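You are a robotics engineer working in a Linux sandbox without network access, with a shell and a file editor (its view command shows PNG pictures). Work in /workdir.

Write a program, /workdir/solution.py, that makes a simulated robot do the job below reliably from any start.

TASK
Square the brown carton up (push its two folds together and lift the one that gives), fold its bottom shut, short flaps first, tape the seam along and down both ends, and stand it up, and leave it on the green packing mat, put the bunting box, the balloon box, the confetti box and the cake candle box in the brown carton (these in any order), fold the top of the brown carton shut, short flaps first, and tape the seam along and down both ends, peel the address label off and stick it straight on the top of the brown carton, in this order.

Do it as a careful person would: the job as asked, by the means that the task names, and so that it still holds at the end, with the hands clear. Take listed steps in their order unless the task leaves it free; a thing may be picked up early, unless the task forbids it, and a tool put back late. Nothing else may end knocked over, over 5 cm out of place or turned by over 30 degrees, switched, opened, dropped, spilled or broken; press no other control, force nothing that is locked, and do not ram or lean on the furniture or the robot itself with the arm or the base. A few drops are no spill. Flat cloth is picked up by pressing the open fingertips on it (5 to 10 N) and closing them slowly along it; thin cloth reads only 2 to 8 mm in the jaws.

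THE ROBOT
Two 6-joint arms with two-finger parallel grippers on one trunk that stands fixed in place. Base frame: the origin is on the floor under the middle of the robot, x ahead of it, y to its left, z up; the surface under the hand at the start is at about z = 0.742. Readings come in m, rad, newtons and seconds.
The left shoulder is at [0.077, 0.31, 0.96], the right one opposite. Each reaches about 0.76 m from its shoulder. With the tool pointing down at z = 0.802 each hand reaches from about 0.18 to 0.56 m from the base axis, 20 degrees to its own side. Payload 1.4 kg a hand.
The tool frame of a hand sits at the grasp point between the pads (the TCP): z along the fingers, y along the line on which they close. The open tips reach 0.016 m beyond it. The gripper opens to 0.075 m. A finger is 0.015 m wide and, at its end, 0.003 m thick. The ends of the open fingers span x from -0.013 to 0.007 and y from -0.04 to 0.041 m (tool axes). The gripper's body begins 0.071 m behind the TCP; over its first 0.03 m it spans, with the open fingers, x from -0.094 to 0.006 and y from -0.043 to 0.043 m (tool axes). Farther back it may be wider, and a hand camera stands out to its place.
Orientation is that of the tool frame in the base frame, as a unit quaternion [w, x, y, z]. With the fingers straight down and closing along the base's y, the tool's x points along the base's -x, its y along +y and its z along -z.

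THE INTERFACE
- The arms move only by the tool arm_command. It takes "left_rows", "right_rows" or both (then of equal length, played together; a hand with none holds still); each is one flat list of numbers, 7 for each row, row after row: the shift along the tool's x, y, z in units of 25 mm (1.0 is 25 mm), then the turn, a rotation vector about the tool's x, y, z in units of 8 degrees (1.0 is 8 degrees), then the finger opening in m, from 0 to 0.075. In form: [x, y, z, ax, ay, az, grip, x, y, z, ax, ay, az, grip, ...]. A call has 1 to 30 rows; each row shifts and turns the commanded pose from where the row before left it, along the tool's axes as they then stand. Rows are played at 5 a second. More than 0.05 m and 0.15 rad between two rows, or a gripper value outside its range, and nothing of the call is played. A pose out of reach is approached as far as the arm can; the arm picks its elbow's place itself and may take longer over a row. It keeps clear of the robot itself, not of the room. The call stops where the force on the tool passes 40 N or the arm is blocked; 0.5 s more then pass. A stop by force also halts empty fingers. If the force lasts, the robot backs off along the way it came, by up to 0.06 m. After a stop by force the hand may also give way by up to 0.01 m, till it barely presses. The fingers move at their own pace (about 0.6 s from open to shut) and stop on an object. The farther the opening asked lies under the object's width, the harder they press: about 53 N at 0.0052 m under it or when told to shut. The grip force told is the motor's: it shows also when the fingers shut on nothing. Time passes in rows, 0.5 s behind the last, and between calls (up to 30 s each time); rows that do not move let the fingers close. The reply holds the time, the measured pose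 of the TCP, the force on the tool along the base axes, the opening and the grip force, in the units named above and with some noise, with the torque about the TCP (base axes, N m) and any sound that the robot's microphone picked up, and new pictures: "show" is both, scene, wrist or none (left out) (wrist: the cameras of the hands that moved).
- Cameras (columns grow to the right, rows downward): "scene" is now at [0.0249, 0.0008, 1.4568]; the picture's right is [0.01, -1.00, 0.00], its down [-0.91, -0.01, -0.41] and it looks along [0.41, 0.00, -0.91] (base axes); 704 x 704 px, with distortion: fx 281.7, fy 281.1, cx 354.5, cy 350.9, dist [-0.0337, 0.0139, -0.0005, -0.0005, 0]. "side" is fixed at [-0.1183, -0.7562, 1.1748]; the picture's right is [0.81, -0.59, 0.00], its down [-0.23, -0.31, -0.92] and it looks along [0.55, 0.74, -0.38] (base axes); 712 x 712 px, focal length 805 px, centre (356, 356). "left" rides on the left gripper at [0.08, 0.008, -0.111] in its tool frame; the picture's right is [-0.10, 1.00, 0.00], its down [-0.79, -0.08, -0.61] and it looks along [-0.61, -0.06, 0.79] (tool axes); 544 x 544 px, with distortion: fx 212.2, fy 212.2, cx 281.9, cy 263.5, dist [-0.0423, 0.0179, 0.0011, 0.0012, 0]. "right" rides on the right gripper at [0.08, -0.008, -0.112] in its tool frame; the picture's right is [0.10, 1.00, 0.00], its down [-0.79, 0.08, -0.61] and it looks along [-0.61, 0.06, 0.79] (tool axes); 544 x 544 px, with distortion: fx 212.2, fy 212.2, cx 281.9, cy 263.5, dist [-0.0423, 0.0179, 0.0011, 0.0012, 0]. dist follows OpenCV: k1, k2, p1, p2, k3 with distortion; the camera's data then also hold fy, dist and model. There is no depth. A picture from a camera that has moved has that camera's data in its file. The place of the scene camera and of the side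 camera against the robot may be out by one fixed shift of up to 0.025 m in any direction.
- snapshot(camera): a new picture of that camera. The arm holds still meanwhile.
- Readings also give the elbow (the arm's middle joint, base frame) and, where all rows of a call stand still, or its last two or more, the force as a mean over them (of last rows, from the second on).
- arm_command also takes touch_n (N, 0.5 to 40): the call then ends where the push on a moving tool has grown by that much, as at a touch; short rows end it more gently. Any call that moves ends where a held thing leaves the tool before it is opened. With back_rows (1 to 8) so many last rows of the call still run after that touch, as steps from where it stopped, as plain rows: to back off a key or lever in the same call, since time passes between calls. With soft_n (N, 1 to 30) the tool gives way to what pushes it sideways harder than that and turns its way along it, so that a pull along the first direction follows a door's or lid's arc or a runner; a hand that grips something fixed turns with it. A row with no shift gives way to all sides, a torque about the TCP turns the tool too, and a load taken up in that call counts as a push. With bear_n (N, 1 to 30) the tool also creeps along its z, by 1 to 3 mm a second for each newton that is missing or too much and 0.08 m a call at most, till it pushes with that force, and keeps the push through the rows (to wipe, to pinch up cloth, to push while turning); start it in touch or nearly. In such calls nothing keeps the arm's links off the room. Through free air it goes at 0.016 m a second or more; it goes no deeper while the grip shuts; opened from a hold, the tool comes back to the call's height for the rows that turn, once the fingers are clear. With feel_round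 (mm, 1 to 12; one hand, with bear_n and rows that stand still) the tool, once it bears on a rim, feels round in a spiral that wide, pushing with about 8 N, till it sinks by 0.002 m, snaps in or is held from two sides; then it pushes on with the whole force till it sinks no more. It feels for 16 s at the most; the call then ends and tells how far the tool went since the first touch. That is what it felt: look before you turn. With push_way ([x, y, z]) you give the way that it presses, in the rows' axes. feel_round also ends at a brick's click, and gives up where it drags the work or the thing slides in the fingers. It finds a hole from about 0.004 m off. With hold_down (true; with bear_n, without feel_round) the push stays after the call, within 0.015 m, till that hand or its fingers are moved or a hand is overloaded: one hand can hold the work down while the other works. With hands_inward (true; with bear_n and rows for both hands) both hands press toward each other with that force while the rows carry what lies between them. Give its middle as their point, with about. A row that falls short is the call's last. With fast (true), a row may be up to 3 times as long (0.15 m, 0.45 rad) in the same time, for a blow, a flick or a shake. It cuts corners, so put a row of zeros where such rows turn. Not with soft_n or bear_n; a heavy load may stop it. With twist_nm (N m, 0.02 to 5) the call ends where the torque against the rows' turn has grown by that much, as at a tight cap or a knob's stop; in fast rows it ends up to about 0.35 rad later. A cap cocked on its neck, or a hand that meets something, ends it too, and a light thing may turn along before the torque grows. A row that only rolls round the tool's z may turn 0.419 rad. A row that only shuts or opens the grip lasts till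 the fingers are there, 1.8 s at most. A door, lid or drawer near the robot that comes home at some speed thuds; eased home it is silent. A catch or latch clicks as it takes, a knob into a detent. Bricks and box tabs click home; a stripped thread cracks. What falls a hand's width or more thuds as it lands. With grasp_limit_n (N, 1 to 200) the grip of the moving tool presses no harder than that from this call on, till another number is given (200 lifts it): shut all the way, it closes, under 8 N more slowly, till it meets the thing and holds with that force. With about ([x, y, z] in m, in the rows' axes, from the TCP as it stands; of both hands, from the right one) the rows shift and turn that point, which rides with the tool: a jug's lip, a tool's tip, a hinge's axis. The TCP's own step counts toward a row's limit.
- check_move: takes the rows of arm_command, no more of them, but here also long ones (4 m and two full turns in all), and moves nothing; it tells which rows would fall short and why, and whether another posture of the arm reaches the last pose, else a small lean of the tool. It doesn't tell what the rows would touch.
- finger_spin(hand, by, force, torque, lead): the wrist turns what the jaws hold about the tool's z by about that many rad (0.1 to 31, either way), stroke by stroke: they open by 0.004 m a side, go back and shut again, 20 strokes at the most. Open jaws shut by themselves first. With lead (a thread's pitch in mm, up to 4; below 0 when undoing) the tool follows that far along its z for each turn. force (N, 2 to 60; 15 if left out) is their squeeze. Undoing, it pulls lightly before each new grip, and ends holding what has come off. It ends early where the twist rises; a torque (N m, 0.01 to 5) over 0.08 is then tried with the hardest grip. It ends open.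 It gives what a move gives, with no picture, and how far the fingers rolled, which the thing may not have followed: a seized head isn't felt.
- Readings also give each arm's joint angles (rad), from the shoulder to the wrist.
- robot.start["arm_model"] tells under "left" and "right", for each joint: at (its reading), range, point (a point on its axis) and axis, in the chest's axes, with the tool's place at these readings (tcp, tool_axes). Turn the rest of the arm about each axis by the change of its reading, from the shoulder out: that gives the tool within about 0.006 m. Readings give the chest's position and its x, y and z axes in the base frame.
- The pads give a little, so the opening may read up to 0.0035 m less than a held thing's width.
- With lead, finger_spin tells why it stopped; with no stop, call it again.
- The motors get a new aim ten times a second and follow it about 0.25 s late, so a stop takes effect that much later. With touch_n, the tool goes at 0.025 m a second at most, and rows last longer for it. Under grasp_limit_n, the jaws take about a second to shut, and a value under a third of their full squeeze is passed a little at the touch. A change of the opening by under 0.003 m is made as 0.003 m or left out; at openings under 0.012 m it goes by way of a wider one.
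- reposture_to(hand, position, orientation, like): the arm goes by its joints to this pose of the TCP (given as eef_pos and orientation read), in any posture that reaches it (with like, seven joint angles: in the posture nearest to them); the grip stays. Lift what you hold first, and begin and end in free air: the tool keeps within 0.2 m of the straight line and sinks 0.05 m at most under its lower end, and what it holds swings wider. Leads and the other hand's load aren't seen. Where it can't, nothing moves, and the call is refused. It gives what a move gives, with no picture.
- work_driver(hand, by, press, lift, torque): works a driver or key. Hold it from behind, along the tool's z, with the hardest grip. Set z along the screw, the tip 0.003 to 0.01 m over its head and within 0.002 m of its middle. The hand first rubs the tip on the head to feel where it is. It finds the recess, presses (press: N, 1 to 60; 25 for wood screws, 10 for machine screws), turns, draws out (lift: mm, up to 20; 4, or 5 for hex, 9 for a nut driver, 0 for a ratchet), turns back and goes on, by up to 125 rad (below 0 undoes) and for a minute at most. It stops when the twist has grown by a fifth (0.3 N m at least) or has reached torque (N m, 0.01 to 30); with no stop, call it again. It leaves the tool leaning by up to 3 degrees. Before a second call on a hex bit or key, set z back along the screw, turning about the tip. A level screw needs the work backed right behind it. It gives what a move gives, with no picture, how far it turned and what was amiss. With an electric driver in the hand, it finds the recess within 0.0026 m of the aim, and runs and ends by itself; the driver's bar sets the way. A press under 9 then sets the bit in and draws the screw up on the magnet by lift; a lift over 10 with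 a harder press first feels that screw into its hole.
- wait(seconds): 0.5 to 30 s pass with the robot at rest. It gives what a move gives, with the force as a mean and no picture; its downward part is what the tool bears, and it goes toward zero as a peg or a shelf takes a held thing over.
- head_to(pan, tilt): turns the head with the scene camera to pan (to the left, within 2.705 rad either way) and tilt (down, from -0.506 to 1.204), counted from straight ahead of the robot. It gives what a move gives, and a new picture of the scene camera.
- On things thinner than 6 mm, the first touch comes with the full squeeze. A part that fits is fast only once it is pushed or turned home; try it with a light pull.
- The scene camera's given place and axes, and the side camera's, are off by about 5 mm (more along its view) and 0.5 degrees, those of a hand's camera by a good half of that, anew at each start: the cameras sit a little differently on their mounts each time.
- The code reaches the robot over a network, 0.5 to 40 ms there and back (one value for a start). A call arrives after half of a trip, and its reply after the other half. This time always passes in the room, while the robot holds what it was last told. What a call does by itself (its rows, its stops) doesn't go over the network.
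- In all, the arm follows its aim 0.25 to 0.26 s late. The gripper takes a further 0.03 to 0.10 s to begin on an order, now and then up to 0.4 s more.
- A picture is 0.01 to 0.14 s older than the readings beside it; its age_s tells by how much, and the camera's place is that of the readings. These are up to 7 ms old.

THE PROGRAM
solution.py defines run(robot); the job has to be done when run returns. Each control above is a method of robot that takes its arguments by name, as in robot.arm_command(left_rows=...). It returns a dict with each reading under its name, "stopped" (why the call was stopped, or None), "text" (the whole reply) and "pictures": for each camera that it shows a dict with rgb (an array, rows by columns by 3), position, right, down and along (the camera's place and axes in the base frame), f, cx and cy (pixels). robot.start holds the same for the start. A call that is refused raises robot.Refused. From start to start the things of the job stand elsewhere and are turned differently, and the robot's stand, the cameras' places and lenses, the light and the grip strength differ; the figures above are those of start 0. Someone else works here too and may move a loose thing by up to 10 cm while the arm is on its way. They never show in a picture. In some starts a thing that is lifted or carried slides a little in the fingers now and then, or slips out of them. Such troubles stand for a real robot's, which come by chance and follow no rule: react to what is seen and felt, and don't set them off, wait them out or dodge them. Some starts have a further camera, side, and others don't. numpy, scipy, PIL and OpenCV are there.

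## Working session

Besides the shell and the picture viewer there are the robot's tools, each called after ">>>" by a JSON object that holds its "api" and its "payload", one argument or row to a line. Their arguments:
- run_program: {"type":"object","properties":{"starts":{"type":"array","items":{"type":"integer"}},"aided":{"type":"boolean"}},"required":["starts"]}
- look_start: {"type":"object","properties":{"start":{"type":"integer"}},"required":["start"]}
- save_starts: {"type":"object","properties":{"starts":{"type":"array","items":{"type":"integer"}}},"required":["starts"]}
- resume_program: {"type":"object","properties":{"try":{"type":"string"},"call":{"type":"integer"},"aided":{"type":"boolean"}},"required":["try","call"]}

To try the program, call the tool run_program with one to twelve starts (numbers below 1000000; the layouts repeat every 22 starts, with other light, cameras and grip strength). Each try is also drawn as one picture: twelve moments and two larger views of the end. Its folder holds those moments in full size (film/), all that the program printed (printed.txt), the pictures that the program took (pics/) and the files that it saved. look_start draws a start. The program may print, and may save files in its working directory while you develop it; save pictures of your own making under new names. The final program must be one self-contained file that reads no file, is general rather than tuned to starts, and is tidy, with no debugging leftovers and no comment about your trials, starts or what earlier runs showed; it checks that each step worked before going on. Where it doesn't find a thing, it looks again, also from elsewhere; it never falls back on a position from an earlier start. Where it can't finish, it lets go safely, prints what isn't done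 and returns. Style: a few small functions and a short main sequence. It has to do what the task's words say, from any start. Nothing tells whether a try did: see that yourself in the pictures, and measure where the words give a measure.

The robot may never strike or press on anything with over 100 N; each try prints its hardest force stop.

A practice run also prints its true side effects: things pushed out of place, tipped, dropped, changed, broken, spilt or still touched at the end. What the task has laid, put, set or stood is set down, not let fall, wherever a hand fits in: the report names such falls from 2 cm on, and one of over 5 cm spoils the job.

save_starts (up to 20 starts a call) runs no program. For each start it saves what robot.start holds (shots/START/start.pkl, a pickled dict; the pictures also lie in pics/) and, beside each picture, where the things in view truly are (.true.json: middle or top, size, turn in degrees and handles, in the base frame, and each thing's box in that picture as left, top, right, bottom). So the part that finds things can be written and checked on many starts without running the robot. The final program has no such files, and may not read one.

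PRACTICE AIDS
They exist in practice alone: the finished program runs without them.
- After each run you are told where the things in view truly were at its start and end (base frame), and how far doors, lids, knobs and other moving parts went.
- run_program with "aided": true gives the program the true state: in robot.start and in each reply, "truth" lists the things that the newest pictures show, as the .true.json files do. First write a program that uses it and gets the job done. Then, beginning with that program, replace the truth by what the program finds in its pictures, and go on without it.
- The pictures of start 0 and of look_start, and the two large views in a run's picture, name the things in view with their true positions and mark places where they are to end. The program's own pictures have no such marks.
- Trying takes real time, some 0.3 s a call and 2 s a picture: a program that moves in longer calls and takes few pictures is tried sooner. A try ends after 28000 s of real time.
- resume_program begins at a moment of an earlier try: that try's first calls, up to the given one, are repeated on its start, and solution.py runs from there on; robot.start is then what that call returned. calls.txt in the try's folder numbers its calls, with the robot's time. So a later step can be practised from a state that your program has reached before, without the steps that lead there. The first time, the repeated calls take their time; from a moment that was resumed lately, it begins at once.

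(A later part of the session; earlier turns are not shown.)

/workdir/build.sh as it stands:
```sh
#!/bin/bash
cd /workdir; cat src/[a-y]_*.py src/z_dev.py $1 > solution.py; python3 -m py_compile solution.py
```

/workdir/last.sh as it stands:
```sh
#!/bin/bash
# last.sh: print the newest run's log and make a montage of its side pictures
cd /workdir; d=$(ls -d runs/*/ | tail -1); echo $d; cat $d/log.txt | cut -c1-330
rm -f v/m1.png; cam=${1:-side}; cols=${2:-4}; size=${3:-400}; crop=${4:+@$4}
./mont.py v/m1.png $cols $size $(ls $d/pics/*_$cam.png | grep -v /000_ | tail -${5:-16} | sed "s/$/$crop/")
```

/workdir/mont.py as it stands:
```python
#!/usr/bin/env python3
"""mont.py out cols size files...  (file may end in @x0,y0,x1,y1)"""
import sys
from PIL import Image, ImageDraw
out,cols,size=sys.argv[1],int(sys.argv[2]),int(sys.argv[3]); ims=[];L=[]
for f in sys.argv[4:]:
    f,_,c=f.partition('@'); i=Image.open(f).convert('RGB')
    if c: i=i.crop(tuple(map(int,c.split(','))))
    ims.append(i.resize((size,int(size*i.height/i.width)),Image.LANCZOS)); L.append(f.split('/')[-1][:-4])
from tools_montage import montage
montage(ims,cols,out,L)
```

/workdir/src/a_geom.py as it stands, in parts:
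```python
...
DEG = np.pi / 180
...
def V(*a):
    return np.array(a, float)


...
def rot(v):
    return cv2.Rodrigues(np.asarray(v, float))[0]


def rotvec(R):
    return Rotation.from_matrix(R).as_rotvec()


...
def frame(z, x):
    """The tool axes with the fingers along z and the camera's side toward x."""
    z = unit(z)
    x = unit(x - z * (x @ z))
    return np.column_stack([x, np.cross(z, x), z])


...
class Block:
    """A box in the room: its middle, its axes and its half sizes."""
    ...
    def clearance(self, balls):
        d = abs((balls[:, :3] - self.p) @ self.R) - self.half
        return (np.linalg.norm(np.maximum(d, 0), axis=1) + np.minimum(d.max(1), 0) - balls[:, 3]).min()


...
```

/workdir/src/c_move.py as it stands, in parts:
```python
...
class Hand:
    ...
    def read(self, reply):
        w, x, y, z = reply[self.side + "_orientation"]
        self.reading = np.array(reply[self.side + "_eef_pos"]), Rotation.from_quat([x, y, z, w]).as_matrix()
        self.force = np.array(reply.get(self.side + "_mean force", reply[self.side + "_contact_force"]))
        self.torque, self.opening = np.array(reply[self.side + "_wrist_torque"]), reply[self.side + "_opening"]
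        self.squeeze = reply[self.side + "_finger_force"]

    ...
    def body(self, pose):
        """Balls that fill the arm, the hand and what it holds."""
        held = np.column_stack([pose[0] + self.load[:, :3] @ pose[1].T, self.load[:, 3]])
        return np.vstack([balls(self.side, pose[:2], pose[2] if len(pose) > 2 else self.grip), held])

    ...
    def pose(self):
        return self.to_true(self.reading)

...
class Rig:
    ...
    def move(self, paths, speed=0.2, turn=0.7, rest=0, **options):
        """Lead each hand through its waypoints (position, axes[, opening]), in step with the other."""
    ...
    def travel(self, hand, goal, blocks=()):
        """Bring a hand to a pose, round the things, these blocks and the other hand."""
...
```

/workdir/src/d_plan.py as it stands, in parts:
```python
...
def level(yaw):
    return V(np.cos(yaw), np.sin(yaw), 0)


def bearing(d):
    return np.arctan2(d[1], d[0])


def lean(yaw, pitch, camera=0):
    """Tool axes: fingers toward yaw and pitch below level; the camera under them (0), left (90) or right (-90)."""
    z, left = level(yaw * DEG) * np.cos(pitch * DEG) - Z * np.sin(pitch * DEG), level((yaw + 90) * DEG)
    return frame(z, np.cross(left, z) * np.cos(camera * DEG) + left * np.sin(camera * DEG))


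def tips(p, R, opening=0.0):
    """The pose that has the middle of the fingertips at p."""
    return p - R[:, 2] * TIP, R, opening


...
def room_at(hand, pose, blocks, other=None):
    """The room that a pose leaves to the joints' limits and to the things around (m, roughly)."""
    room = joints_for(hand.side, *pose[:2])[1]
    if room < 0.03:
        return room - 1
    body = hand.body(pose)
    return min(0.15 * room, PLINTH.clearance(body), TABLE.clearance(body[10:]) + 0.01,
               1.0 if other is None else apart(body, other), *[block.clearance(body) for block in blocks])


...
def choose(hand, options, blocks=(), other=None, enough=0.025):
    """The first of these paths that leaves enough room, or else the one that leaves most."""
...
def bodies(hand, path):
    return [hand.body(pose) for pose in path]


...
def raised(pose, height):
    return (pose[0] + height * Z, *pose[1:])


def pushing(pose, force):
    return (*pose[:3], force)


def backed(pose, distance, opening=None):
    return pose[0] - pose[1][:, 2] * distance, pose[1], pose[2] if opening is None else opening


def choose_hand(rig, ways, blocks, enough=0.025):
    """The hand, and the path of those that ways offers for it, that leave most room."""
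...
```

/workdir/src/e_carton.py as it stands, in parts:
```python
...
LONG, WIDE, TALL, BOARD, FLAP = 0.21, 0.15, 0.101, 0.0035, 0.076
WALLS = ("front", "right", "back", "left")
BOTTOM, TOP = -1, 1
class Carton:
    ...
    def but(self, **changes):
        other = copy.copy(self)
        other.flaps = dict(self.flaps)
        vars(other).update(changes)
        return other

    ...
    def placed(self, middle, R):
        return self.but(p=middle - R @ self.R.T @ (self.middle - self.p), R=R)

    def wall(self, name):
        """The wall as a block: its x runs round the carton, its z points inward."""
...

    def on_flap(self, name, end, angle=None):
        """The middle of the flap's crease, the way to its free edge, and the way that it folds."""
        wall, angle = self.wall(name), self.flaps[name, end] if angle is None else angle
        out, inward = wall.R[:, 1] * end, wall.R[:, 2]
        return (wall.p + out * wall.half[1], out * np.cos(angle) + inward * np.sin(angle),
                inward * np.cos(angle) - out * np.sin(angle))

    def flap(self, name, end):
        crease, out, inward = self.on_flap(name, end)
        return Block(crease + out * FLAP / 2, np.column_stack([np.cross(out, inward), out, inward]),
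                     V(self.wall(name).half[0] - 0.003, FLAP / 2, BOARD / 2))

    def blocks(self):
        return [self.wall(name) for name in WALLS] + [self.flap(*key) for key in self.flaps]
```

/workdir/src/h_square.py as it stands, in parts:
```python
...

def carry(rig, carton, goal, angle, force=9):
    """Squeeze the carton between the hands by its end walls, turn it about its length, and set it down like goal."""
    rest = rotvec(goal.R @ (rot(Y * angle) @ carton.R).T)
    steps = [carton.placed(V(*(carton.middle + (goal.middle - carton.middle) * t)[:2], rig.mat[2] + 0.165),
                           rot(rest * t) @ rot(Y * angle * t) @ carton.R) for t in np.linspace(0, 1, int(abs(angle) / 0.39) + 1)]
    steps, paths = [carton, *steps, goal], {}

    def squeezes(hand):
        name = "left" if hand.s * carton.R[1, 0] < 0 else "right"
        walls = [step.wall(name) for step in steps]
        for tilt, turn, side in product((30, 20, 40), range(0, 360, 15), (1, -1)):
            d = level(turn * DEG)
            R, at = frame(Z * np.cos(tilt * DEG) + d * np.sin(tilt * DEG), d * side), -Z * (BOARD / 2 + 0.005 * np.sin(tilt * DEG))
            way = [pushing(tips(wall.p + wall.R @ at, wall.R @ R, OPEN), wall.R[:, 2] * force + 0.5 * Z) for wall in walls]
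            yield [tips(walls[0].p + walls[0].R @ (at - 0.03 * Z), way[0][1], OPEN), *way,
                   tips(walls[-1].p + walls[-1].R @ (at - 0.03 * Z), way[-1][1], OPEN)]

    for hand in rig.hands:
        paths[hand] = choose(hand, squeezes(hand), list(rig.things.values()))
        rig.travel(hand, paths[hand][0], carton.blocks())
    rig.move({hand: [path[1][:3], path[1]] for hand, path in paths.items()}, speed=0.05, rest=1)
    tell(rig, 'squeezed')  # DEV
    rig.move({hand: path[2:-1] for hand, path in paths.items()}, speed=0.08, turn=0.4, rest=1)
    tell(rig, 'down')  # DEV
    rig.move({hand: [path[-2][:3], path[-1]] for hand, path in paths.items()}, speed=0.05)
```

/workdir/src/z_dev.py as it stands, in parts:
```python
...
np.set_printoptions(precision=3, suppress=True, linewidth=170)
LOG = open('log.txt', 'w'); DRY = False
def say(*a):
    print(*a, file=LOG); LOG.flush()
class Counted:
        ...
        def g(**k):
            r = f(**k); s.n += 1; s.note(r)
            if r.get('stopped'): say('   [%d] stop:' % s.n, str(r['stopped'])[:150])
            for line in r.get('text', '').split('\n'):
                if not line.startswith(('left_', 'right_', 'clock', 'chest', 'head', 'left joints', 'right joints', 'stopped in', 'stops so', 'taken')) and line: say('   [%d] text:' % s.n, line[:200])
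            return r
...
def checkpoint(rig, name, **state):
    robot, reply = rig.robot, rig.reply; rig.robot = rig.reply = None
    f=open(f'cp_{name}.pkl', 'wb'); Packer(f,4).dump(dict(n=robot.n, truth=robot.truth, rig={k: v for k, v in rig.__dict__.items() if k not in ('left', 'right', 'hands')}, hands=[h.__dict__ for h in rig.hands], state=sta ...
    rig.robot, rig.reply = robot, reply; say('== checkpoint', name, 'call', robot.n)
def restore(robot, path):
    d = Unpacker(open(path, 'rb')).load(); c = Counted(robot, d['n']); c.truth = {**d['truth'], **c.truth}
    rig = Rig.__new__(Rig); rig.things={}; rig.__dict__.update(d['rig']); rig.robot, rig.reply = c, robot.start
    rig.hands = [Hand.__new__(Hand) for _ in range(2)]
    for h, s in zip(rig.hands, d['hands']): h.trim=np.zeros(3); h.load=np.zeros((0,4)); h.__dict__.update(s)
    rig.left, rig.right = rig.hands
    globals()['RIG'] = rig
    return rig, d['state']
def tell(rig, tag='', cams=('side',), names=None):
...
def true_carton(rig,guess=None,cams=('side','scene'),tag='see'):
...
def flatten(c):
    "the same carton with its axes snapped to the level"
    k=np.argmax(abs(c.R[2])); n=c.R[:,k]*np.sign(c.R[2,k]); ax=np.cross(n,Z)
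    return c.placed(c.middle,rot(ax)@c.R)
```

```bash
cd /workdir && python3 - <<'EOF'
import re
s=open('src/d_plan.py').read()
s=s.replace("TABLE.clearance(body[10:]) + 0.01,","TABLE.clearance(body[10:]) + 0.004,")
open('src/d_plan.py','w').write(s)
s=open('src/e_carton.py').read()
s=s.replace('''    def on_flap(self''','''    def facing(self, way):
        return min(WALLS, key=lambda name: self.wall(name).R[:, 2] @ way)

    @property
    def seam(self):
        """The way along the carton that leads to the robot's left."""
        return self.R[:, 0] * np.sign(self.R[1, 0])

    @property
    def upper(self):
        return TOP if self.R[2, 1] > 0 else BOTTOM

    def on_flap(self''')
open('src/e_carton.py','w').write(s)
s=open('src/h_square.py').read()
s=s[:s.index('def carry(')]
s+='''def carry(rig, carton, goal, angle, force=9):
    """Squeeze the carton by its end walls, turn it about its length, and set it down like goal.

    The open fingers of one hand turn it; the shut fingers of the other are its pivot."""
    rest = rotvec(goal.R @ (rot(-carton.seam * -angle) @ carton.R).T)
    steps = [carton.placed(V(*(carton.middle + (goal.middle - carton.middle) * t)[:2], rig.mat[2] + 0.165),
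                           rot(rest * t) @ rot(carton.seam * angle * t) @ carton.R)
             for t in np.linspace(0, 1, int(abs(angle) / 0.39) + 1)]
    steps, things = [carton, *steps, goal], list(rig.things.values())
    up = 0.02 * (carton.R[2, 2] + goal.R[2, 2]) * Z

    def squeeze(hand, axes, opening):
        walls = [step.wall(carton.facing(hand.s * carton.seam)) for step in steps]
        way = [pushing(tips(wall.p + step.R @ up - wall.R[:, 2] * (BOARD / 2 + 0.003), axes(wall), opening),
                       wall.R[:, 2] * force + 0.5 * Z) for wall, step in zip(walls, steps)]
        return [(way[0][0] - 0.03 * walls[0].R[:, 2], *way[0][1:3]), *way, (way[-1][0] - 0.03 * walls[-1].R[:, 2], *way[-1][1:3])]

    def drives(hand):
        for tilt, turn, side in product((30, 20, 40), range(0, 360, 15), (1, -1)):
            R = frame(Z * np.cos(tilt * DEG) + level(turn * DEG) * np.sin(tilt * DEG), level(turn * DEG) * side)
            yield squeeze(hand, lambda wall: wall.R @ R, 0.066)

    driver, path = choose_hand(rig, drives, things)
    pivot = rig.other(driver)
    paths = {driver: path, pivot: choose(pivot, [
        squeeze(pivot, lambda wall: lean(bearing(wall.R[:, 2]) / DEG + pivot.s * turn, pitch, camera), 0.0)
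        for pitch, turn, camera in product((30, 35), (20, 30), (0, 45, -45))], things)}
    for hand in rig.hands:
        rig.travel(hand, paths[hand][0], carton.blocks())
    rig.move({hand: [path[1][:3], path[1]] for hand, path in paths.items()}, speed=0.05, rest=1)
    tell(rig, 'squeezed')  # DEV
    rig.move({hand: path[2:-1] for hand, path in paths.items()}, speed=0.08, turn=0.4, rest=1)
    tell(rig, 'down')  # DEV
    rig.move({hand: [path[-2][:3], path[-1]] for hand, path in paths.items()}, speed=0.05)
'''
s=s.replace("rot(-carton.seam * -angle)","rot(carton.seam * angle)")
open('src/h_square.py','w').write(s)
open('src/i_flaps.py','w').write('''

# ---------------------------------------------------------------- folding the flaps

def standing(heading, end):
    """The axes of a carton that stands with this end up and its seam along heading."""
    u = -level(heading)
    return np.column_stack([u, end * Z, np.cross(u, end * Z)])


def on_flap(carton, name, angle, R, along=0.0, radius=0.055, off=0.0):
    """The pose in which the shut fingertips hold this upper flap at angle, from outside."""
    crease, out, inward = carton.on_flap(name, carton.upper, angle)
    torque = np.clip(0.25 * (angle - carton.flaps[name, carton.upper]), 0, 0.33) * (off == 0)
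    return pushing(tips(crease + along * carton.seam + out * radius - inward * (BOARD / 2 + 0.003 + off), R), inward * torque / radius)


def fold_short(rig, carton):
    """Fold both short flaps at once, and far enough in that they stay nearly shut."""
    long_flaps = [carton.flap(name, carton.upper) for name in ("front", "back")]
    paths, other = {}, None
    for hand in rig.hands[::-1]:
        name, yaw = carton.facing(hand.s * carton.seam), bearing(-hand.s * carton.seam) / DEG
        start = carton.flaps[name, carton.upper]

        def arc(turn, steepest, camera):
            axes = lambda a: lean(yaw + hand.s * turn, np.interp(a / DEG, (80, 135), (35, steepest)), camera)
            return [on_flap(carton, name, start, axes(start), radius=0.05, off=0.025)] + [
                on_flap(carton, name, a, axes(a), radius=0.05) for a in np.linspace(start, 135 * DEG, 10)]

        paths[hand] = choose(hand, [arc(turn, steepest, -hand.s * camera) for turn in (15, 30, 45) for steepest in (65, 58) for camera in (0, 20)],
                             [*rig.things.values(), *long_flaps], other, enough=0.012)
        other = bodies(hand, paths[hand])
    for hand, path in paths.items():
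        rig.travel(hand, path[0][:3], carton.blocks())
    rig.move({hand: path[1:] for hand, path in paths.items()}, speed=0.06, turn=0.5, rest=1)
    tell(rig, 'short in')  # DEV
    rig.move({hand: [pose[:3] for pose in path[-2:3:-1]] + [backed(path[4], 0.07)] for hand, path in paths.items()}, speed=0.1)


def fold_long(rig, carton):
    """Fold both long flaps at once, and leave the left hand's fingers on the two of them."""
    left, right = rig.hands
    s, things = carton.seam, list(rig.things.values())
    away, yaw = np.cross(s, Z), bearing(s) / DEG

    def arc(name, R, along):
        start = carton.flaps[name, carton.upper]
        return [on_flap(carton, name, start, R, along, 0.06, off=0.025)] + [
            on_flap(carton, name, a, R, along, 0.06) for a in np.linspace(start, 90 * DEG, 9)]

    hook = choose(left, [arc(carton.facing(away), lean(yaw - 180 + turn, pitch), LONG / 2 - 0.025)
                         for turn in (0, 10, 20) for pitch in (30, 22)], things)
    push = choose(right, [arc(carton.facing(-away), lean(yaw - 90 + turn, pitch), along)
                          for along in (0.03, 0.01) for turn in (25, 40, 10) for pitch in (35, 28)], things, bodies(left, hook), enough=0.012)
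    rig.travel(left, hook[0][:3], carton.blocks())
    rig.travel(right, push[0][:3], carton.blocks())
    rig.move({left: hook[1:], right: push[1:]}, speed=0.06, rest=1)
    tell(rig, 'long in')  # DEV
    hold = tips(carton.middle + (TALL / 2 + 0.005) * Z + (LONG / 2 - 0.025) * s, hook[0][1], 0.034)
    rig.move({left: [raised(hold, 0.003), pushing(hold, -12 * Z)]}, speed=0.02, rest=2)
    rig.move({right: [backed(push[-1], 0.06)]}, speed=0.1)
''')
EOF
cat > e19.py <<'EOF'
def experiment(robot):
    rig,st=restore(robot,'/workdir/runs/036_start7/cp_square.pkl'); L,R=rig.hands; c=st['c']; m=rig.mat
    rig.things['board']=Block(V(0.70,0,0.85),rot(Y*25*DEG),V(0.02,0.22,0.15)); say(rig.robot.truth.get('red tape gun'))
    goal=c.placed(V(0.48,-0.05,0.8685),standing(105*DEG,BOTTOM))
    carry(rig,c,goal,90*DEG); c=flatten(true_carton(rig,goal))
    checkpoint(rig,'bottomup',c=c)
    fold_short(rig,c); g=c.but(skew=90*DEG); g.flaps['left',-1]=g.flaps['right',-1]=80*DEG; c=flatten(true_carton(rig,g))
    checkpoint(rig,'short',c=c)
    fold_long(rig,c); g=c.but(); g.flaps['front',-1]=g.flaps['back',-1]=90*DEG; c=flatten(true_carton(rig,g))
    checkpoint(rig,'long',c=c)
EOF
./build.sh e19.py; ./dry.py 7
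```

```text
{'name': 'red tape gun', 'centre': [0.564, -0.331, 0.769], 'size': [0.307, 0.125, 0.058], 'yaw': 14.0, 'tilt': 0, 'foot_top_z': [0.74, 0.798], 'handles': [[0.477, -0.37, 0.769]]}
   choose left 0.042 [ 0.454 -0.792 -0.409] [ 0.735  0.592 -0.331]
   choose right -1.363 [ 0.601  0.799 -0.019] [-0.755  0.574  0.316]
   choose right 0.055 [ 0.275  0.821 -0.5  ] [-0.783 -0.111 -0.612]
== checkpoint bottomup call 81
   choose right 0.013 [ 0.212  0.791 -0.574] [-0.148 -0.554 -0.819]
   choose left 0.009 [ 0.41  -0.709 -0.574] [-0.566  0.296 -0.77 ]
== checkpoint short call 86
   choose left 0.047 [ 0.224 -0.837 -0.5  ] [-0.129  0.483 -0.866]
   choose right 0.051 [ 0.628  0.527 -0.574] [-0.439 -0.369 -0.819]
== checkpoint long call 92
```

>>> {"api": "resume_program", "payload": {
  "try": "036_start7",
  "call": 74,
  "aided": true
}}

```text
start 7: the program ran to its end; ended at 152 s after 9 calls; force stops 0; side effects: none; picture: runs/038_start7/film.png
truly, at the start (base frame, m): brown carton middle [0.454, 0.11, 0.744], turned -88.0 degrees; green packing mat top [0.435, 0.05, 0.742], turned -90.0 degrees; bunting box middle [0.458, 0.515, 0.755], turned 44.0 degrees; brown carton inside top [0.41, 0.109, 0.82], turned -88.0 degrees; balloon box middle [0.323, -0.36, 0.758], turned -169.0 degrees; confetti box middle [0.325, -0.263, 0.757], turned -109.0 degrees; cake candle box middle [0.379, 0.318, 0.751], turned 25.0 degrees; address label middle [0.562, 0.345, 0.816], turned -98.0 degrees; brown carton back bottom flap middle [0.37, -0.042, 0.753], turned to 0.0 degrees (shut 90.0, open 0.0); brown carton left bottom flap middle [0.369, 0.138, 0.75], turned to 0.0 degrees (shut 90.0, open 0.0); brown carton right bottom flap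 middle [0.374, -0.072, 0.746], turned to -0.0 degrees (shut 90.0, open 0.0); brown carton front bottom flap middle [0.366, 0.107, 0.744], turned to 0.0 degrees (shut 90.0, open 0.0); brown carton left wall middle [0.454, 0.14, 0.75], turned to 2.0 degrees (shut 90.0, open 0.0); brown carton back wall middle [0.459, -0.04, 0.753], turned to 178.0 degrees (shut 90.0, open 0.0); brown carton left top flap middle [0.539, 0.142, 0.75], turned to 0.0 degrees (shut 90.0, open 0.0); label feeder middle [0.588, 0.341, 0.777], turned -98.0 degrees
truly, at the end (base frame, m): brown carton middle [0.48, 0.026, 0.744], turned -84.0 degrees; bunting box middle [0.458, 0.515, 0.755], turned 44.0 degrees; brown carton inside top [0.436, 0.022, 0.82], turned -84.0 degrees; balloon box middle [0.323, -0.36, 0.758], turned -169.0 degrees; confetti box middle [0.325, -0.263, 0.757], turned -109.0 degrees; cake candle box middle [0.379, 0.318, 0.751], turned 25.0 degrees; address label middle [0.562, 0.345, 0.816], turned -98.0 degrees; brown carton left wall middle [0.474, 0.086, 0.806], turned to 51.5 degrees (shut 90.0, open 0.0); brown carton right wall middle [0.495, -0.126, 0.803], turned to 51.5 degrees (shut 90.0, open 0.0); brown carton left bottom flap middle [0.389, 0.077, 0.806], turned to 0.1 degrees (shut 90.0, open 0.0); brown carton left top flap middle [0.558, 0.095, 0.806], turned to 0.0 degrees (shut 90.0, open 0.0); brown carton right top flap middle [0.58, -0.117, 0.803], turned to 0.3 degrees (shut 90.0, open 0.0); brown carton back wall middle [0.489, -0.066, 0.865], turned to 128.5 degrees (shut 90.0, open 0.0); brown carton right bottom flap middle [0.411, -0.134, 0.803], turned to -0.0 degrees (shut 90.0, open 0.0); brown carton back top flap middle [0.578,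 -0.057, 0.865], turned to 0.0 degrees (shut 90.0, open 0.0); brown carton back bottom flap middle [0.406, -0.075, 0.885], turned to -31.1 degrees (shut 90.0, open 0.0)
truly, parts that move: brown carton back bottom flap turns from 90 (shut) to 0 (open) degrees: 0 at the start, -68.4 to 0 on the way, -31.1 at the end; brown carton left bottom flap turns from 90 (shut) to 0 (open) degrees: 0 at the start, 0 to 0.1 on the way, 0.1 at the end; brown carton right bottom flap turns from 90 (shut) to 0 (open) degrees: -0 at the start, -0 to -0 on the way, -0 at the end; brown carton front bottom flap turns from 90 (shut) to 0 (open) degrees: 0 at the start, 0 to 0.1 on the way, -0 at the end; brown carton left wall turns from 90 (shut) to 0 (open) degrees: 2 at the start, 2 to 135 on the way, 51.5 at the end; brown carton back wall turns from 90 (shut) to 0 (open) degrees: 178 at the start, 45 to 178 on the way, 128.5 at the end; brown carton left top flap turns from 90 (shut) to 0 (open) degrees: 0 at the start, 0 to 0 on the way, 0 at the end; brown carton front top flap turns from 90 (shut) to 0 (open) degrees: 0 at the start, 0 to 0.9 on the way, 0.9 at the end
EXC
```

```bash
cd /workdir && ./last.sh side 4 390 60,60,620,620
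```

```text
runs/038_start7/
{'name': 'red tape gun', 'centre': [0.564, -0.331, 0.769], 'size': [0.307, 0.125, 0.058], 'yaw': 14.0, 'tilt': 0, 'foot_top_z': [0.74, 0.798], 'handles': [[0.477, -0.37, 0.769]]}
   choose left 0.042 [ 0.454 -0.792 -0.409] [ 0.735  0.592 -0.331]
   choose right -1.363 [ 0.601  0.799 -0.019] [-0.755  0.574  0.316]
   choose right 0.055 [ 0.275  0.821 -0.5  ] [-0.783 -0.111 -0.612]
[78] squeezed L [0.466 0.134 0.849] [ 0.  7. -0.] R [ 0.478 -0.106  0.851] [-0. -8.  0.] C [0.48, 0.033, 0.746] y-88.0 t1 bB=-31 lwall=78 rwall=78
[80] down L [0.478 0.052 0.906] [ 1. -4.  8.] R [ 0.514 -0.15   0.895] [-1. -1.  3.] C [0.48, 0.026, 0.744] y-84.0 t0 bB=-31 lwall=63 rwall=63
[83] see L [0.472 0.105 0.878] [-2. -1.  0.] R [ 0.525 -0.195  0.878] [-2.  1. -0.] C [0.48, 0.026, 0.744] y-84.0 t0 bB=-31 lwall=52 rwall=52
== checkpoint bottomup call 83
   choose right -0.012 [ 0.335  0.748 -0.574] [-0.235 -0.523 -0.819]
Traceback (most recent call last):
  File "solution.py", line 928, in run
    try: experiment(robot)
         ~~~~~~~~~~^^^^^^^
  File "solution.py", line 1004, in experiment
    fold_short(rig,c); g=c.but(skew=90*DEG); g.flaps['left',-1]=g.flaps['right',-1]=80*DEG; c=flatten(true_carton(rig,g))
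    ~~~~~~~~~~^^^^^^^
  File "solution.py", line 844, in fold_short
    paths[hand] = choose(hand, [arc(turn, steepest, -hand.s * camera) for turn in (15, 30, 45) for steepest in (65, 58) for camera in (0, 20)],
                  ~~~~~~^^^^^^^^^^^^^^^^^^^^^^^^^^^^^^^^^^^^^^^^^^^^^^^^^^^^^^^^^^^^^^^^^^^^^^^^^^^^^^^^^^^^^^^^^^^^^^^^^^^^^^^^^^^^^^^^^^^^^^^
  File "solution.py", line 579, in choose
    raise Failed(f"there is no room for the {hand.side} hand")
<run_path>.Failed: there is no room for the right hand
```

View /workdir/v/m1.png

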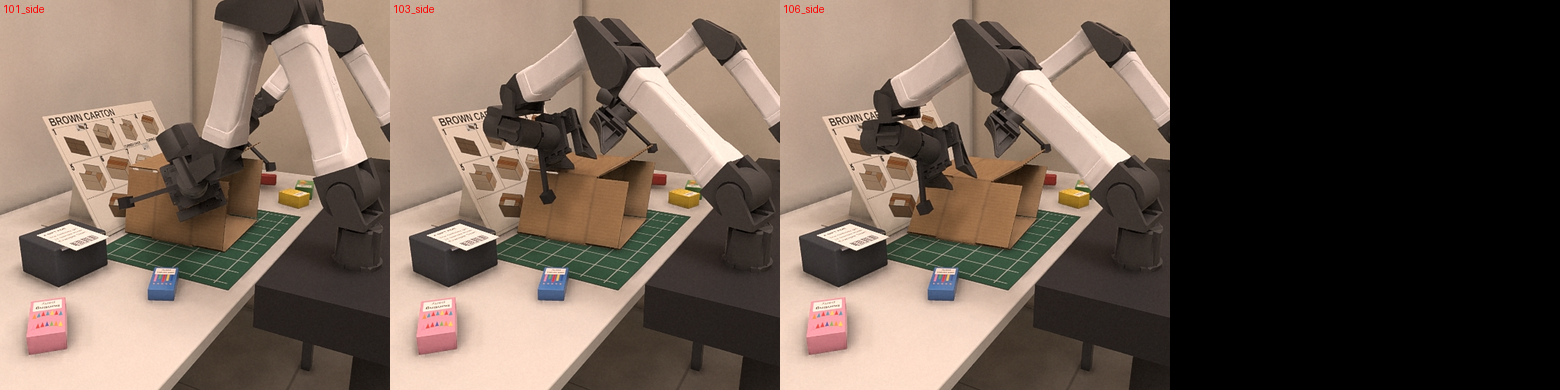

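```bash
cd /workdir && python3 - <<'EOF'
s=open('src/h_square.py').read()
s=s.replace('''    rig.move({hand: path[2:-1] for hand, path in paths.items()}, speed=0.08, turn=0.4, rest=1)
''','''    for n in range(2,len(steps)+1): rig.move({hand: path[n:n+1] for hand, path in paths.items()}, speed=0.08, turn=0.4, rest=1); tell(rig,'step'); say([h.pose[0]-paths[h][n][0] for h in rig.hands])  # DEV
''')
open('src/h_square.py','w').write(s)
EOF
./build.sh e19.py
```

```text
(no output)
```

>>> {"api": "resume_program", "payload": {
  "try": "036_start7",
  "call": 74
}}

```text
start 7: the program ran to its end; ended at 184 s after 35 calls; force stops 0; side effects: post carton back bottom is still touched; picture: runs/039_start7/film.png
truly, at the start (base frame, m): brown carton middle [0.454, 0.11, 0.744], turned -88.0 degrees; green packing mat top [0.435, 0.05, 0.742], turned -90.0 degrees; bunting box middle [0.458, 0.515, 0.755], turned 44.0 degrees; brown carton inside top [0.41, 0.109, 0.82], turned -88.0 degrees; balloon box middle [0.323, -0.36, 0.758], turned -169.0 degrees; confetti box middle [0.325, -0.263, 0.757], turned -109.0 degrees; cake candle box middle [0.379, 0.318, 0.751], turned 25.0 degrees; address label middle [0.562, 0.345, 0.816], turned -98.0 degrees; brown carton back bottom flap middle [0.37, -0.042, 0.753], turned to 0.0 degrees (shut 90.0, open 0.0); brown carton left bottom flap middle [0.369, 0.138, 0.75], turned to 0.0 degrees (shut 90.0, open 0.0); brown carton right bottom flap middle [0.374, -0.072, 0.746], turned to -0.0 degrees (shut 90.0, open 0.0); brown carton front bottom flap middle [0.366, 0.107, 0.744], turned to 0.0 degrees (shut 90.0, open 0.0); brown carton left wall middle [0.454, 0.14, 0.75], turned to 2.0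 degrees (shut 90.0, open 0.0); brown carton back wall middle [0.459, -0.04, 0.753], turned to 178.0 degrees (shut 90.0, open 0.0); brown carton left top flap middle [0.539, 0.142, 0.75], turned to 0.0 degrees (shut 90.0, open 0.0); label feeder middle [0.588, 0.341, 0.777], turned -98.0 degrees
truly, at the end (base frame, m): brown carton middle [0.484, 0.031, 0.744], turned -85.0 degrees; green packing mat top [0.435, 0.05, 0.742], turned -90.0 degrees; bunting box middle [0.458, 0.515, 0.755], turned 44.0 degrees; brown carton inside top [0.44, 0.027, 0.82], turned -85.0 degrees; balloon box middle [0.323, -0.36, 0.758], turned -169.0 degrees; confetti box middle [0.325, -0.263, 0.757], turned -109.0 degrees; cake candle box middle [0.379, 0.318, 0.751], turned 25.0 degrees; address label middle [0.562, 0.345, 0.816], turned -98.0 degrees; brown carton back bottom flap middle [0.407, -0.043, 0.9], turned to -28.9 degrees (shut 90.0, open 0.0); brown carton left wall middle [0.477, 0.104, 0.814], turned to 63.7 degrees (shut 90.0, open 0.0); brown carton left bottom flap middle [0.393, 0.096, 0.814], turned to 0.1 degrees (shut 90.0, open 0.0); brown carton back wall middle [0.491, -0.035, 0.882], turned to 116.3 degrees (shut 90.0, open 0.0); brown carton left top flap middle [0.562, 0.112, 0.814], turned to 0.0 degrees (shut 90.0, open 0.0); brown carton right bottom flap middle [0.413, -0.116, 0.812], turned to -0.0 degrees (shut 90.0, open 0.0); brown carton front bottom flap middle [0.396, 0.023, 0.744], turned to 0.8 degrees (shut 90.0, open 0.0); brown carton back top flap middle [0.579, -0.026, 0.882], turned to 0.0 degrees (shut 90.0, open 0.0)
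truly, parts that move: brown carton back bottom flap turns from 90 (shut) to 0 (open) degrees: 0 at the start, -31.3 to 0 on the way, -28.9 at the end; brown carton left bottom flap turns from 90 (shut) to 0 (open) degrees: 0 at the start, 0 to 0.1 on the way, 0.1 at the end; brown carton right bottom flap turns from 90 (shut) to 0 (open) degrees: -0 at the start, -0 to -0 on the way, -0 at the end; brown carton front bottom flap turns from 90 (shut) to 0 (open) degrees: 0 at the start, 0 to 0.8 on the way, 0.8 at the end; brown carton left wall turns from 90 (shut) to 0 (open) degrees: 2 at the start, 2 to 79.2 on the way, 63.7 at the end; brown carton back wall turns from 90 (shut) to 0 (open) degrees: 178 at the start, 100.8 to 178 on the way, 116.3 at the end; brown carton left top flap turns from 90 (shut) to 0 (open) degrees: 0 at the start, 0 to 0 on the way, 0 at the end; brown carton right wall turns from 90 (shut) to 0 (open) degrees: 79.1 at the start, 63.7 to 79.2 on the way, 63.7 at the end
```

```bash
cd /workdir && ./last.sh side 4 390 100,150,520,570 | head -24
```

```text
runs/039_start7/
{'name': 'red tape gun', 'centre': [0.564, -0.331, 0.769], 'size': [0.307, 0.125, 0.058], 'yaw': 14.0, 'tilt': 0, 'foot_top_z': [0.74, 0.798], 'handles': [[0.477, -0.37, 0.769]]}
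   choose left 0.042 [ 0.454 -0.792 -0.409] [ 0.735  0.592 -0.331]
   choose right -1.363 [ 0.601  0.799 -0.019] [-0.755  0.574  0.316]
   choose right 0.055 [ 0.275  0.821 -0.5  ] [-0.783 -0.111 -0.612]
[78] squeezed L [0.467 0.134 0.85 ] [-1.  7.  2.] R [ 0.478 -0.106  0.851] [ 1. -8.  0.] 
[80] step L [0.459 0.122 0.939] [-1. -0. -2.] R [ 0.471 -0.096  0.946] [ 0. -0. -1.] 
[array([-0.01 , -0.016,  0.005]), array([-0.006,  0.014,  0.012])]
[82] step L [0.465 0.104 0.945] [-1. -1. -0.] R [ 0.484 -0.11   0.947] [0. 1. 0.] 
[array([-0.008, -0.019,  0.01 ]), array([-0.007,  0.015,  0.015])]
[84] step L [0.473 0.089 0.943] [-2.  1.  0.] R [ 0.496 -0.124  0.943] [-2.  0.  0.] 
[array([-0.003, -0.018,  0.011]), array([-0.008,  0.015,  0.015])]
[86] step L [0.476 0.076 0.934] [ 2. -0. -1.] R [ 0.507 -0.137  0.936] [-2.  1.  0.] 
[array([-0.001, -0.017,  0.01 ]), array([-0.008,  0.016,  0.014])]
[88] step L [0.477 0.063 0.926] [-2. -0. -0.] R [ 0.514 -0.15   0.928] [-2. -0.  0.] 
[array([ 0.002, -0.015,  0.012]), array([-0.009,  0.016,  0.013])]
[90] step L [0.478 0.053 0.907] [ 1. -2.  7.] R [ 0.513 -0.151  0.892] [ 0. -3.  3.] 
[array([ 0.003, -0.024,  0.032]), array([-0.01 ,  0.015,  0.015])]
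[91] down L [0.478 0.053 0.907] [ 1. -2.  7.] R [ 0.513 -0.151  0.892] [ 0. -3.  3.] 
[94] see L [0.476 0.084 0.913] [-2. -6. 14.] R [ 0.525 -0.196  0.877] [-2.  0.  0.] 
== checkpoint bottomup call 94
   choose right 0.013 [ 0.212  0.791 -0.574] [-0.148 -0.554 -0.819]
   choose left 0.009 [ 0.41  -0.709 -0.574] [-0.566  0.296 -0.77 ]
[98] short in L [0.446 0.011 0.905] [-4. -5. 15.] R [ 0.496 -0.14   0.89 ] [-1. -0. -1.] 
```

View /workdir/v/m1.png

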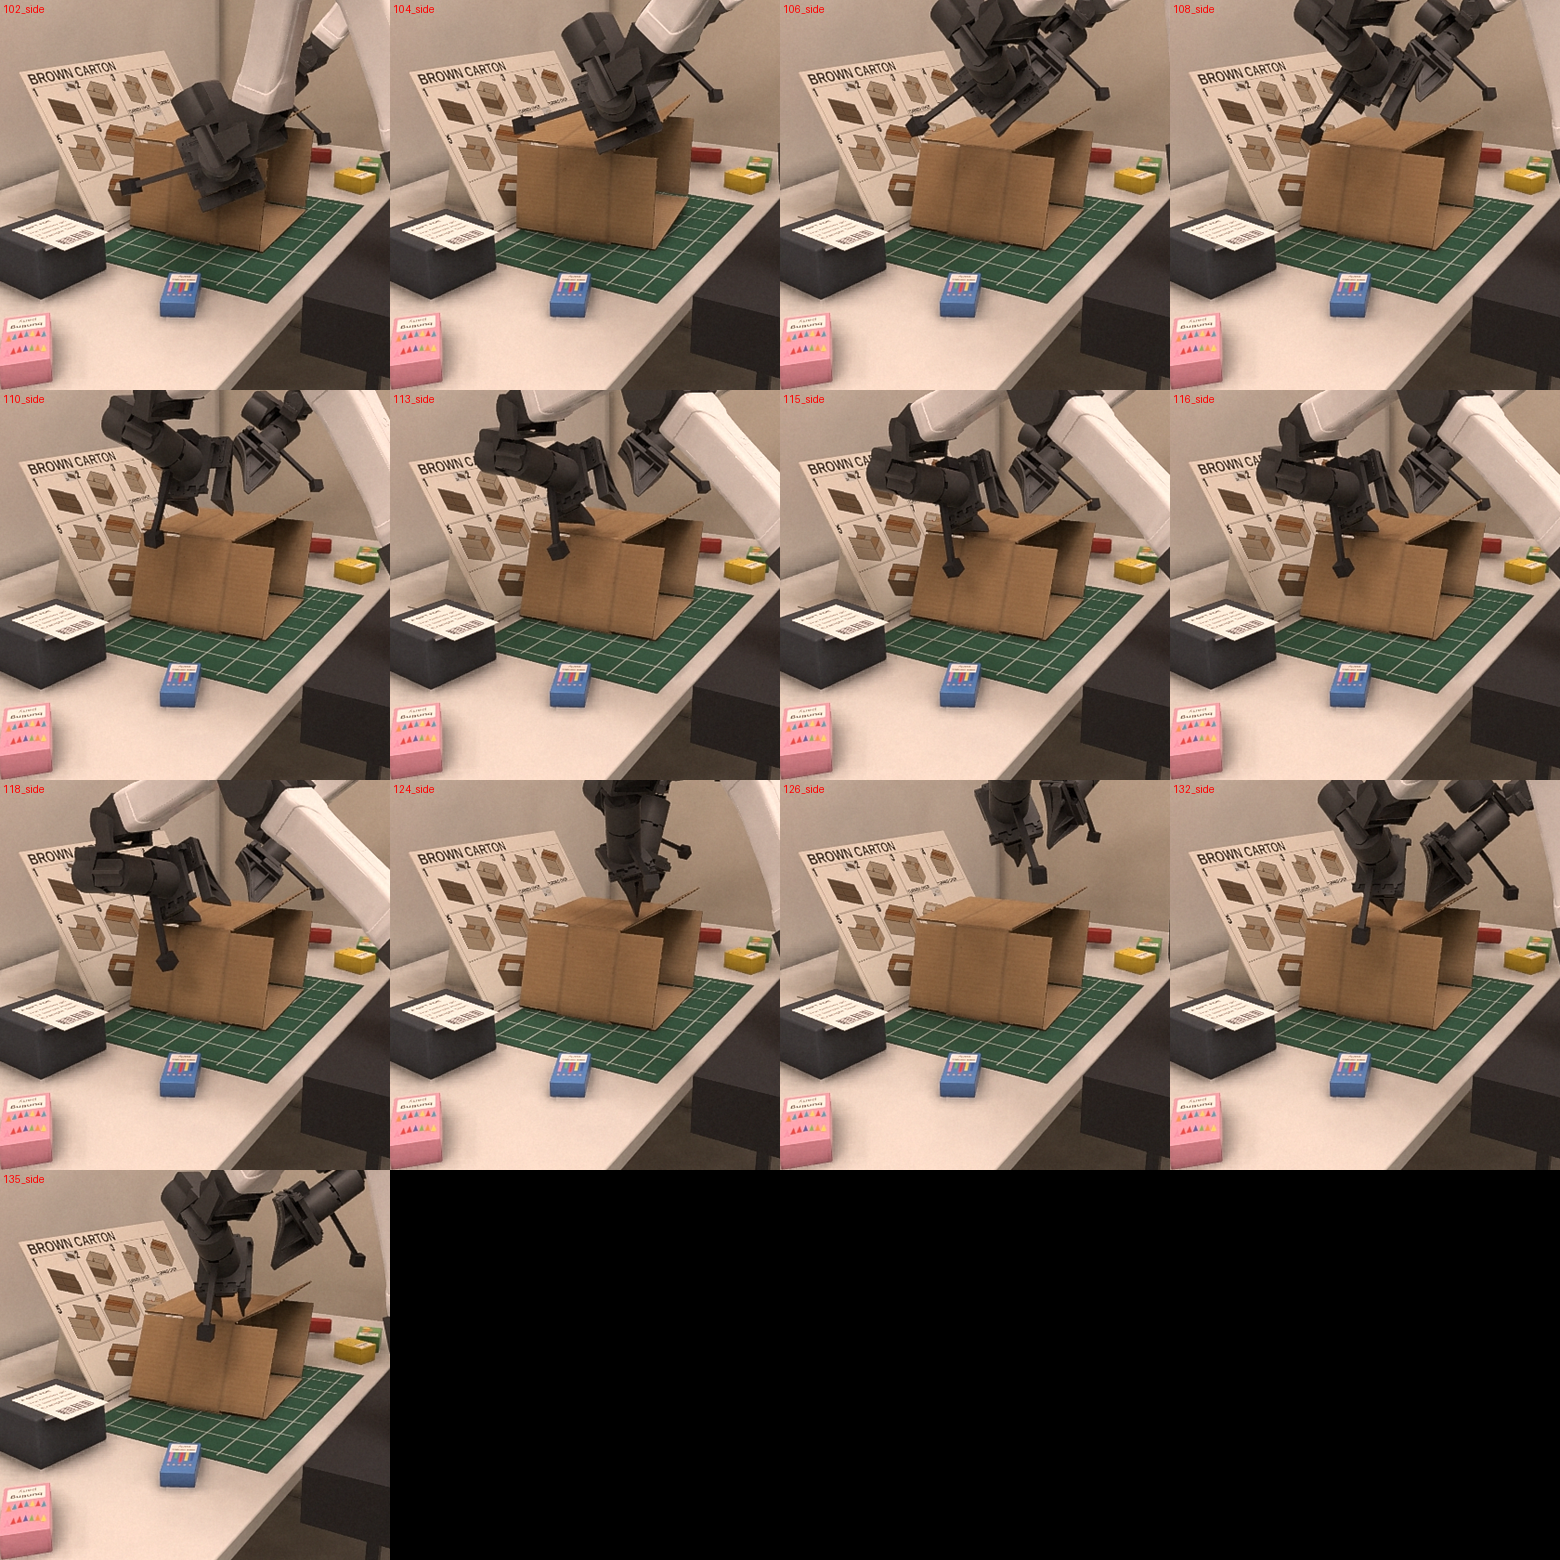

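```bash
cd /workdir && python3 - <<'EOF'
s=open('src/h_square.py').read()
i=s.index("    for n in range(2,len(steps)+1)"); j=s.index("\n",i)+1
s=s[:i]+"    if HOOK: return HOOK(rig,paths)  # DEV\n    rig.move({hand: path[2:-1] for hand, path in paths.items()}, speed=0.08, turn=0.4, rest=1)\n"+s[j:]
open('src/h_square.py','w').write(s)
s=open('src/z_dev.py').read().replace("DRY = False","DRY = False; HOOK = None")
open('src/z_dev.py','w').write(s)
EOF
cat > e20.py <<'EOF'
def experiment(robot):
    global HOOK
    rig,st=restore(robot,'/workdir/runs/036_start7/cp_square.pkl'); L,R=rig.hands; c=st['c']; m=rig.mat
    rig.things['board']=Block(V(0.70,0,0.85),rot(Y*25*DEG),V(0.02,0.22,0.15))
    goal=c.placed(V(0.48,-0.05,0.8685),standing(105*DEG,BOTTOM))
    def HOOK(rig,paths):
        for k in (1,2):
          for dz in (0,0.005,0.01,0.02,0.03,0):
            rig.move({h:[pushing(raised(p[1],dz),p[1][3]*k)] for h,p in paths.items()},speed=0.03,rest=3); T=tell(rig,'k%d dz %.3f'%(k,dz)); say('      ',L.force,R.force,[(n[13:],t['centre']) for n,t in T.items() if 'wall' in n])
    carry(rig,c,goal,90*DEG)
EOF
./build.sh e20.py
```

```text
(no output)
```

>>> {"api": "resume_program", "payload": {
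  "try": "036_start7",
  "call": 74,
  "aided": true
}}

```text
start 7: the program ran to its end; ended at 162 s after 28 calls; force stops 0; side effects: post carton right is still touched; post carton left bottom is still touched; picture: runs/040_start7/film.png
truly, at the start (base frame, m): brown carton middle [0.454, 0.11, 0.744], turned -88.0 degrees; green packing mat top [0.435, 0.05, 0.742], turned -90.0 degrees; bunting box middle [0.458, 0.515, 0.755], turned 44.0 degrees; brown carton inside top [0.41, 0.109, 0.82], turned -88.0 degrees; balloon box middle [0.323, -0.36, 0.758], turned -169.0 degrees; confetti box middle [0.325, -0.263, 0.757], turned -109.0 degrees; cake candle box middle [0.379, 0.318, 0.751], turned 25.0 degrees; address label middle [0.562, 0.345, 0.816], turned -98.0 degrees; brown carton back bottom flap middle [0.37, -0.042, 0.753], turned to 0.0 degrees (shut 90.0, open 0.0); brown carton left bottom flap middle [0.369, 0.138, 0.75], turned to 0.0 degrees (shut 90.0, open 0.0); brown carton right bottom flap middle [0.374, -0.072, 0.746], turned to -0.0 degrees (shut 90.0, open 0.0); brown carton front bottom flap middle [0.366, 0.107, 0.744], turned to 0.0 degrees (shut 90.0, open 0.0); brown carton left wall middle [0.454, 0.14, 0.75], turned to 2.0 degrees (shut 90.0, open 0.0); brown carton back wall middle [0.459, -0.04, 0.753], turned to 178.0 degrees (shut 90.0, open 0.0); brown carton left top flap middle [0.539, 0.142, 0.75], turned to 0.0 degrees (shut 90.0, open 0.0); label feeder middle [0.588, 0.341, 0.777], turned -98.0 degrees
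truly, at the end (base frame, m): brown carton middle [0.489, 0.043, 0.794], turned -80.0 degrees; green packing mat top [0.435, 0.05, 0.742], turned -90.0 degrees; bunting box middle [0.458, 0.515, 0.755], turned 44.0 degrees; brown carton inside top [0.439, 0.072, 0.861], turned -80.0 degrees; balloon box middle [0.323, -0.36, 0.758], turned -169.0 degrees; confetti box middle [0.325, -0.263, 0.757], turned -109.0 degrees; cake candle box middle [0.379, 0.318, 0.751], turned 25.0 degrees; address label middle [0.562, 0.345, 0.816], turned -98.0 degrees; brown carton left wall middle [0.478, 0.107, 0.815], turned to 37.7 degrees (shut 90.0, open 0.0); brown carton right bottom flap middle [0.426, -0.092, 0.915], turned to -0.0 degrees (shut 90.0, open 0.0); brown carton right wall middle [0.51, -0.078, 0.915], turned to 37.7 degrees (shut 90.0, open 0.0); brown carton left bottom flap middle [0.394, 0.093, 0.815], turned to 0.1 degrees (shut 90.0, open 0.0); brown carton back wall middle [0.499, -0.014, 0.935], turned to 142.3 degrees (shut 90.0, open 0.0); brown carton front bottom flap middle [0.402, 0.028, 0.794], turned to -0.0 degrees (shut 90.0, open 0.0); brown carton back bottom flap middle [0.415, -0.018, 0.953], turned to -31.3 degrees (shut 90.0, open 0.0); brown carton left top flap middle [0.562, 0.121, 0.815], turned to 0.0 degrees (shut 90.0, open 0.0)
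truly, parts that move: brown carton back bottom flap turns from 90 (shut) to 0 (open) degrees: 0 at the start, -31.3 to 0 on the way, -31.3 at the end; brown carton left bottom flap turns from 90 (shut) to 0 (open) degrees: 0 at the start, 0 to 0.1 on the way, 0.1 at the end; brown carton right bottom flap turns from 90 (shut) to 0 (open) degrees: -0 at the start, -0 to -0 on the way, -0 at the end; brown carton front bottom flap turns from 90 (shut) to 0 (open) degrees: 0 at the start, 0 to 0 on the way, -0 at the end; brown carton left wall turns from 90 (shut) to 0 (open) degrees: 2 at the start, 2 to 79.1 on the way, 37.7 at the end; brown carton back wall turns from 90 (shut) to 0 (open) degrees: 178 at the start, 100.9 to 178 on the way, 142.3 at the end; brown carton left top flap turns from 90 (shut) to 0 (open) degrees: 0 at the start, 0 to 0 on the way, 0 at the end; brown carton right wall turns from 90 (shut) to 0 (open) degrees: 79.1 at the start, 37.7 to 79.1 on the way, 37.7 at the end
```

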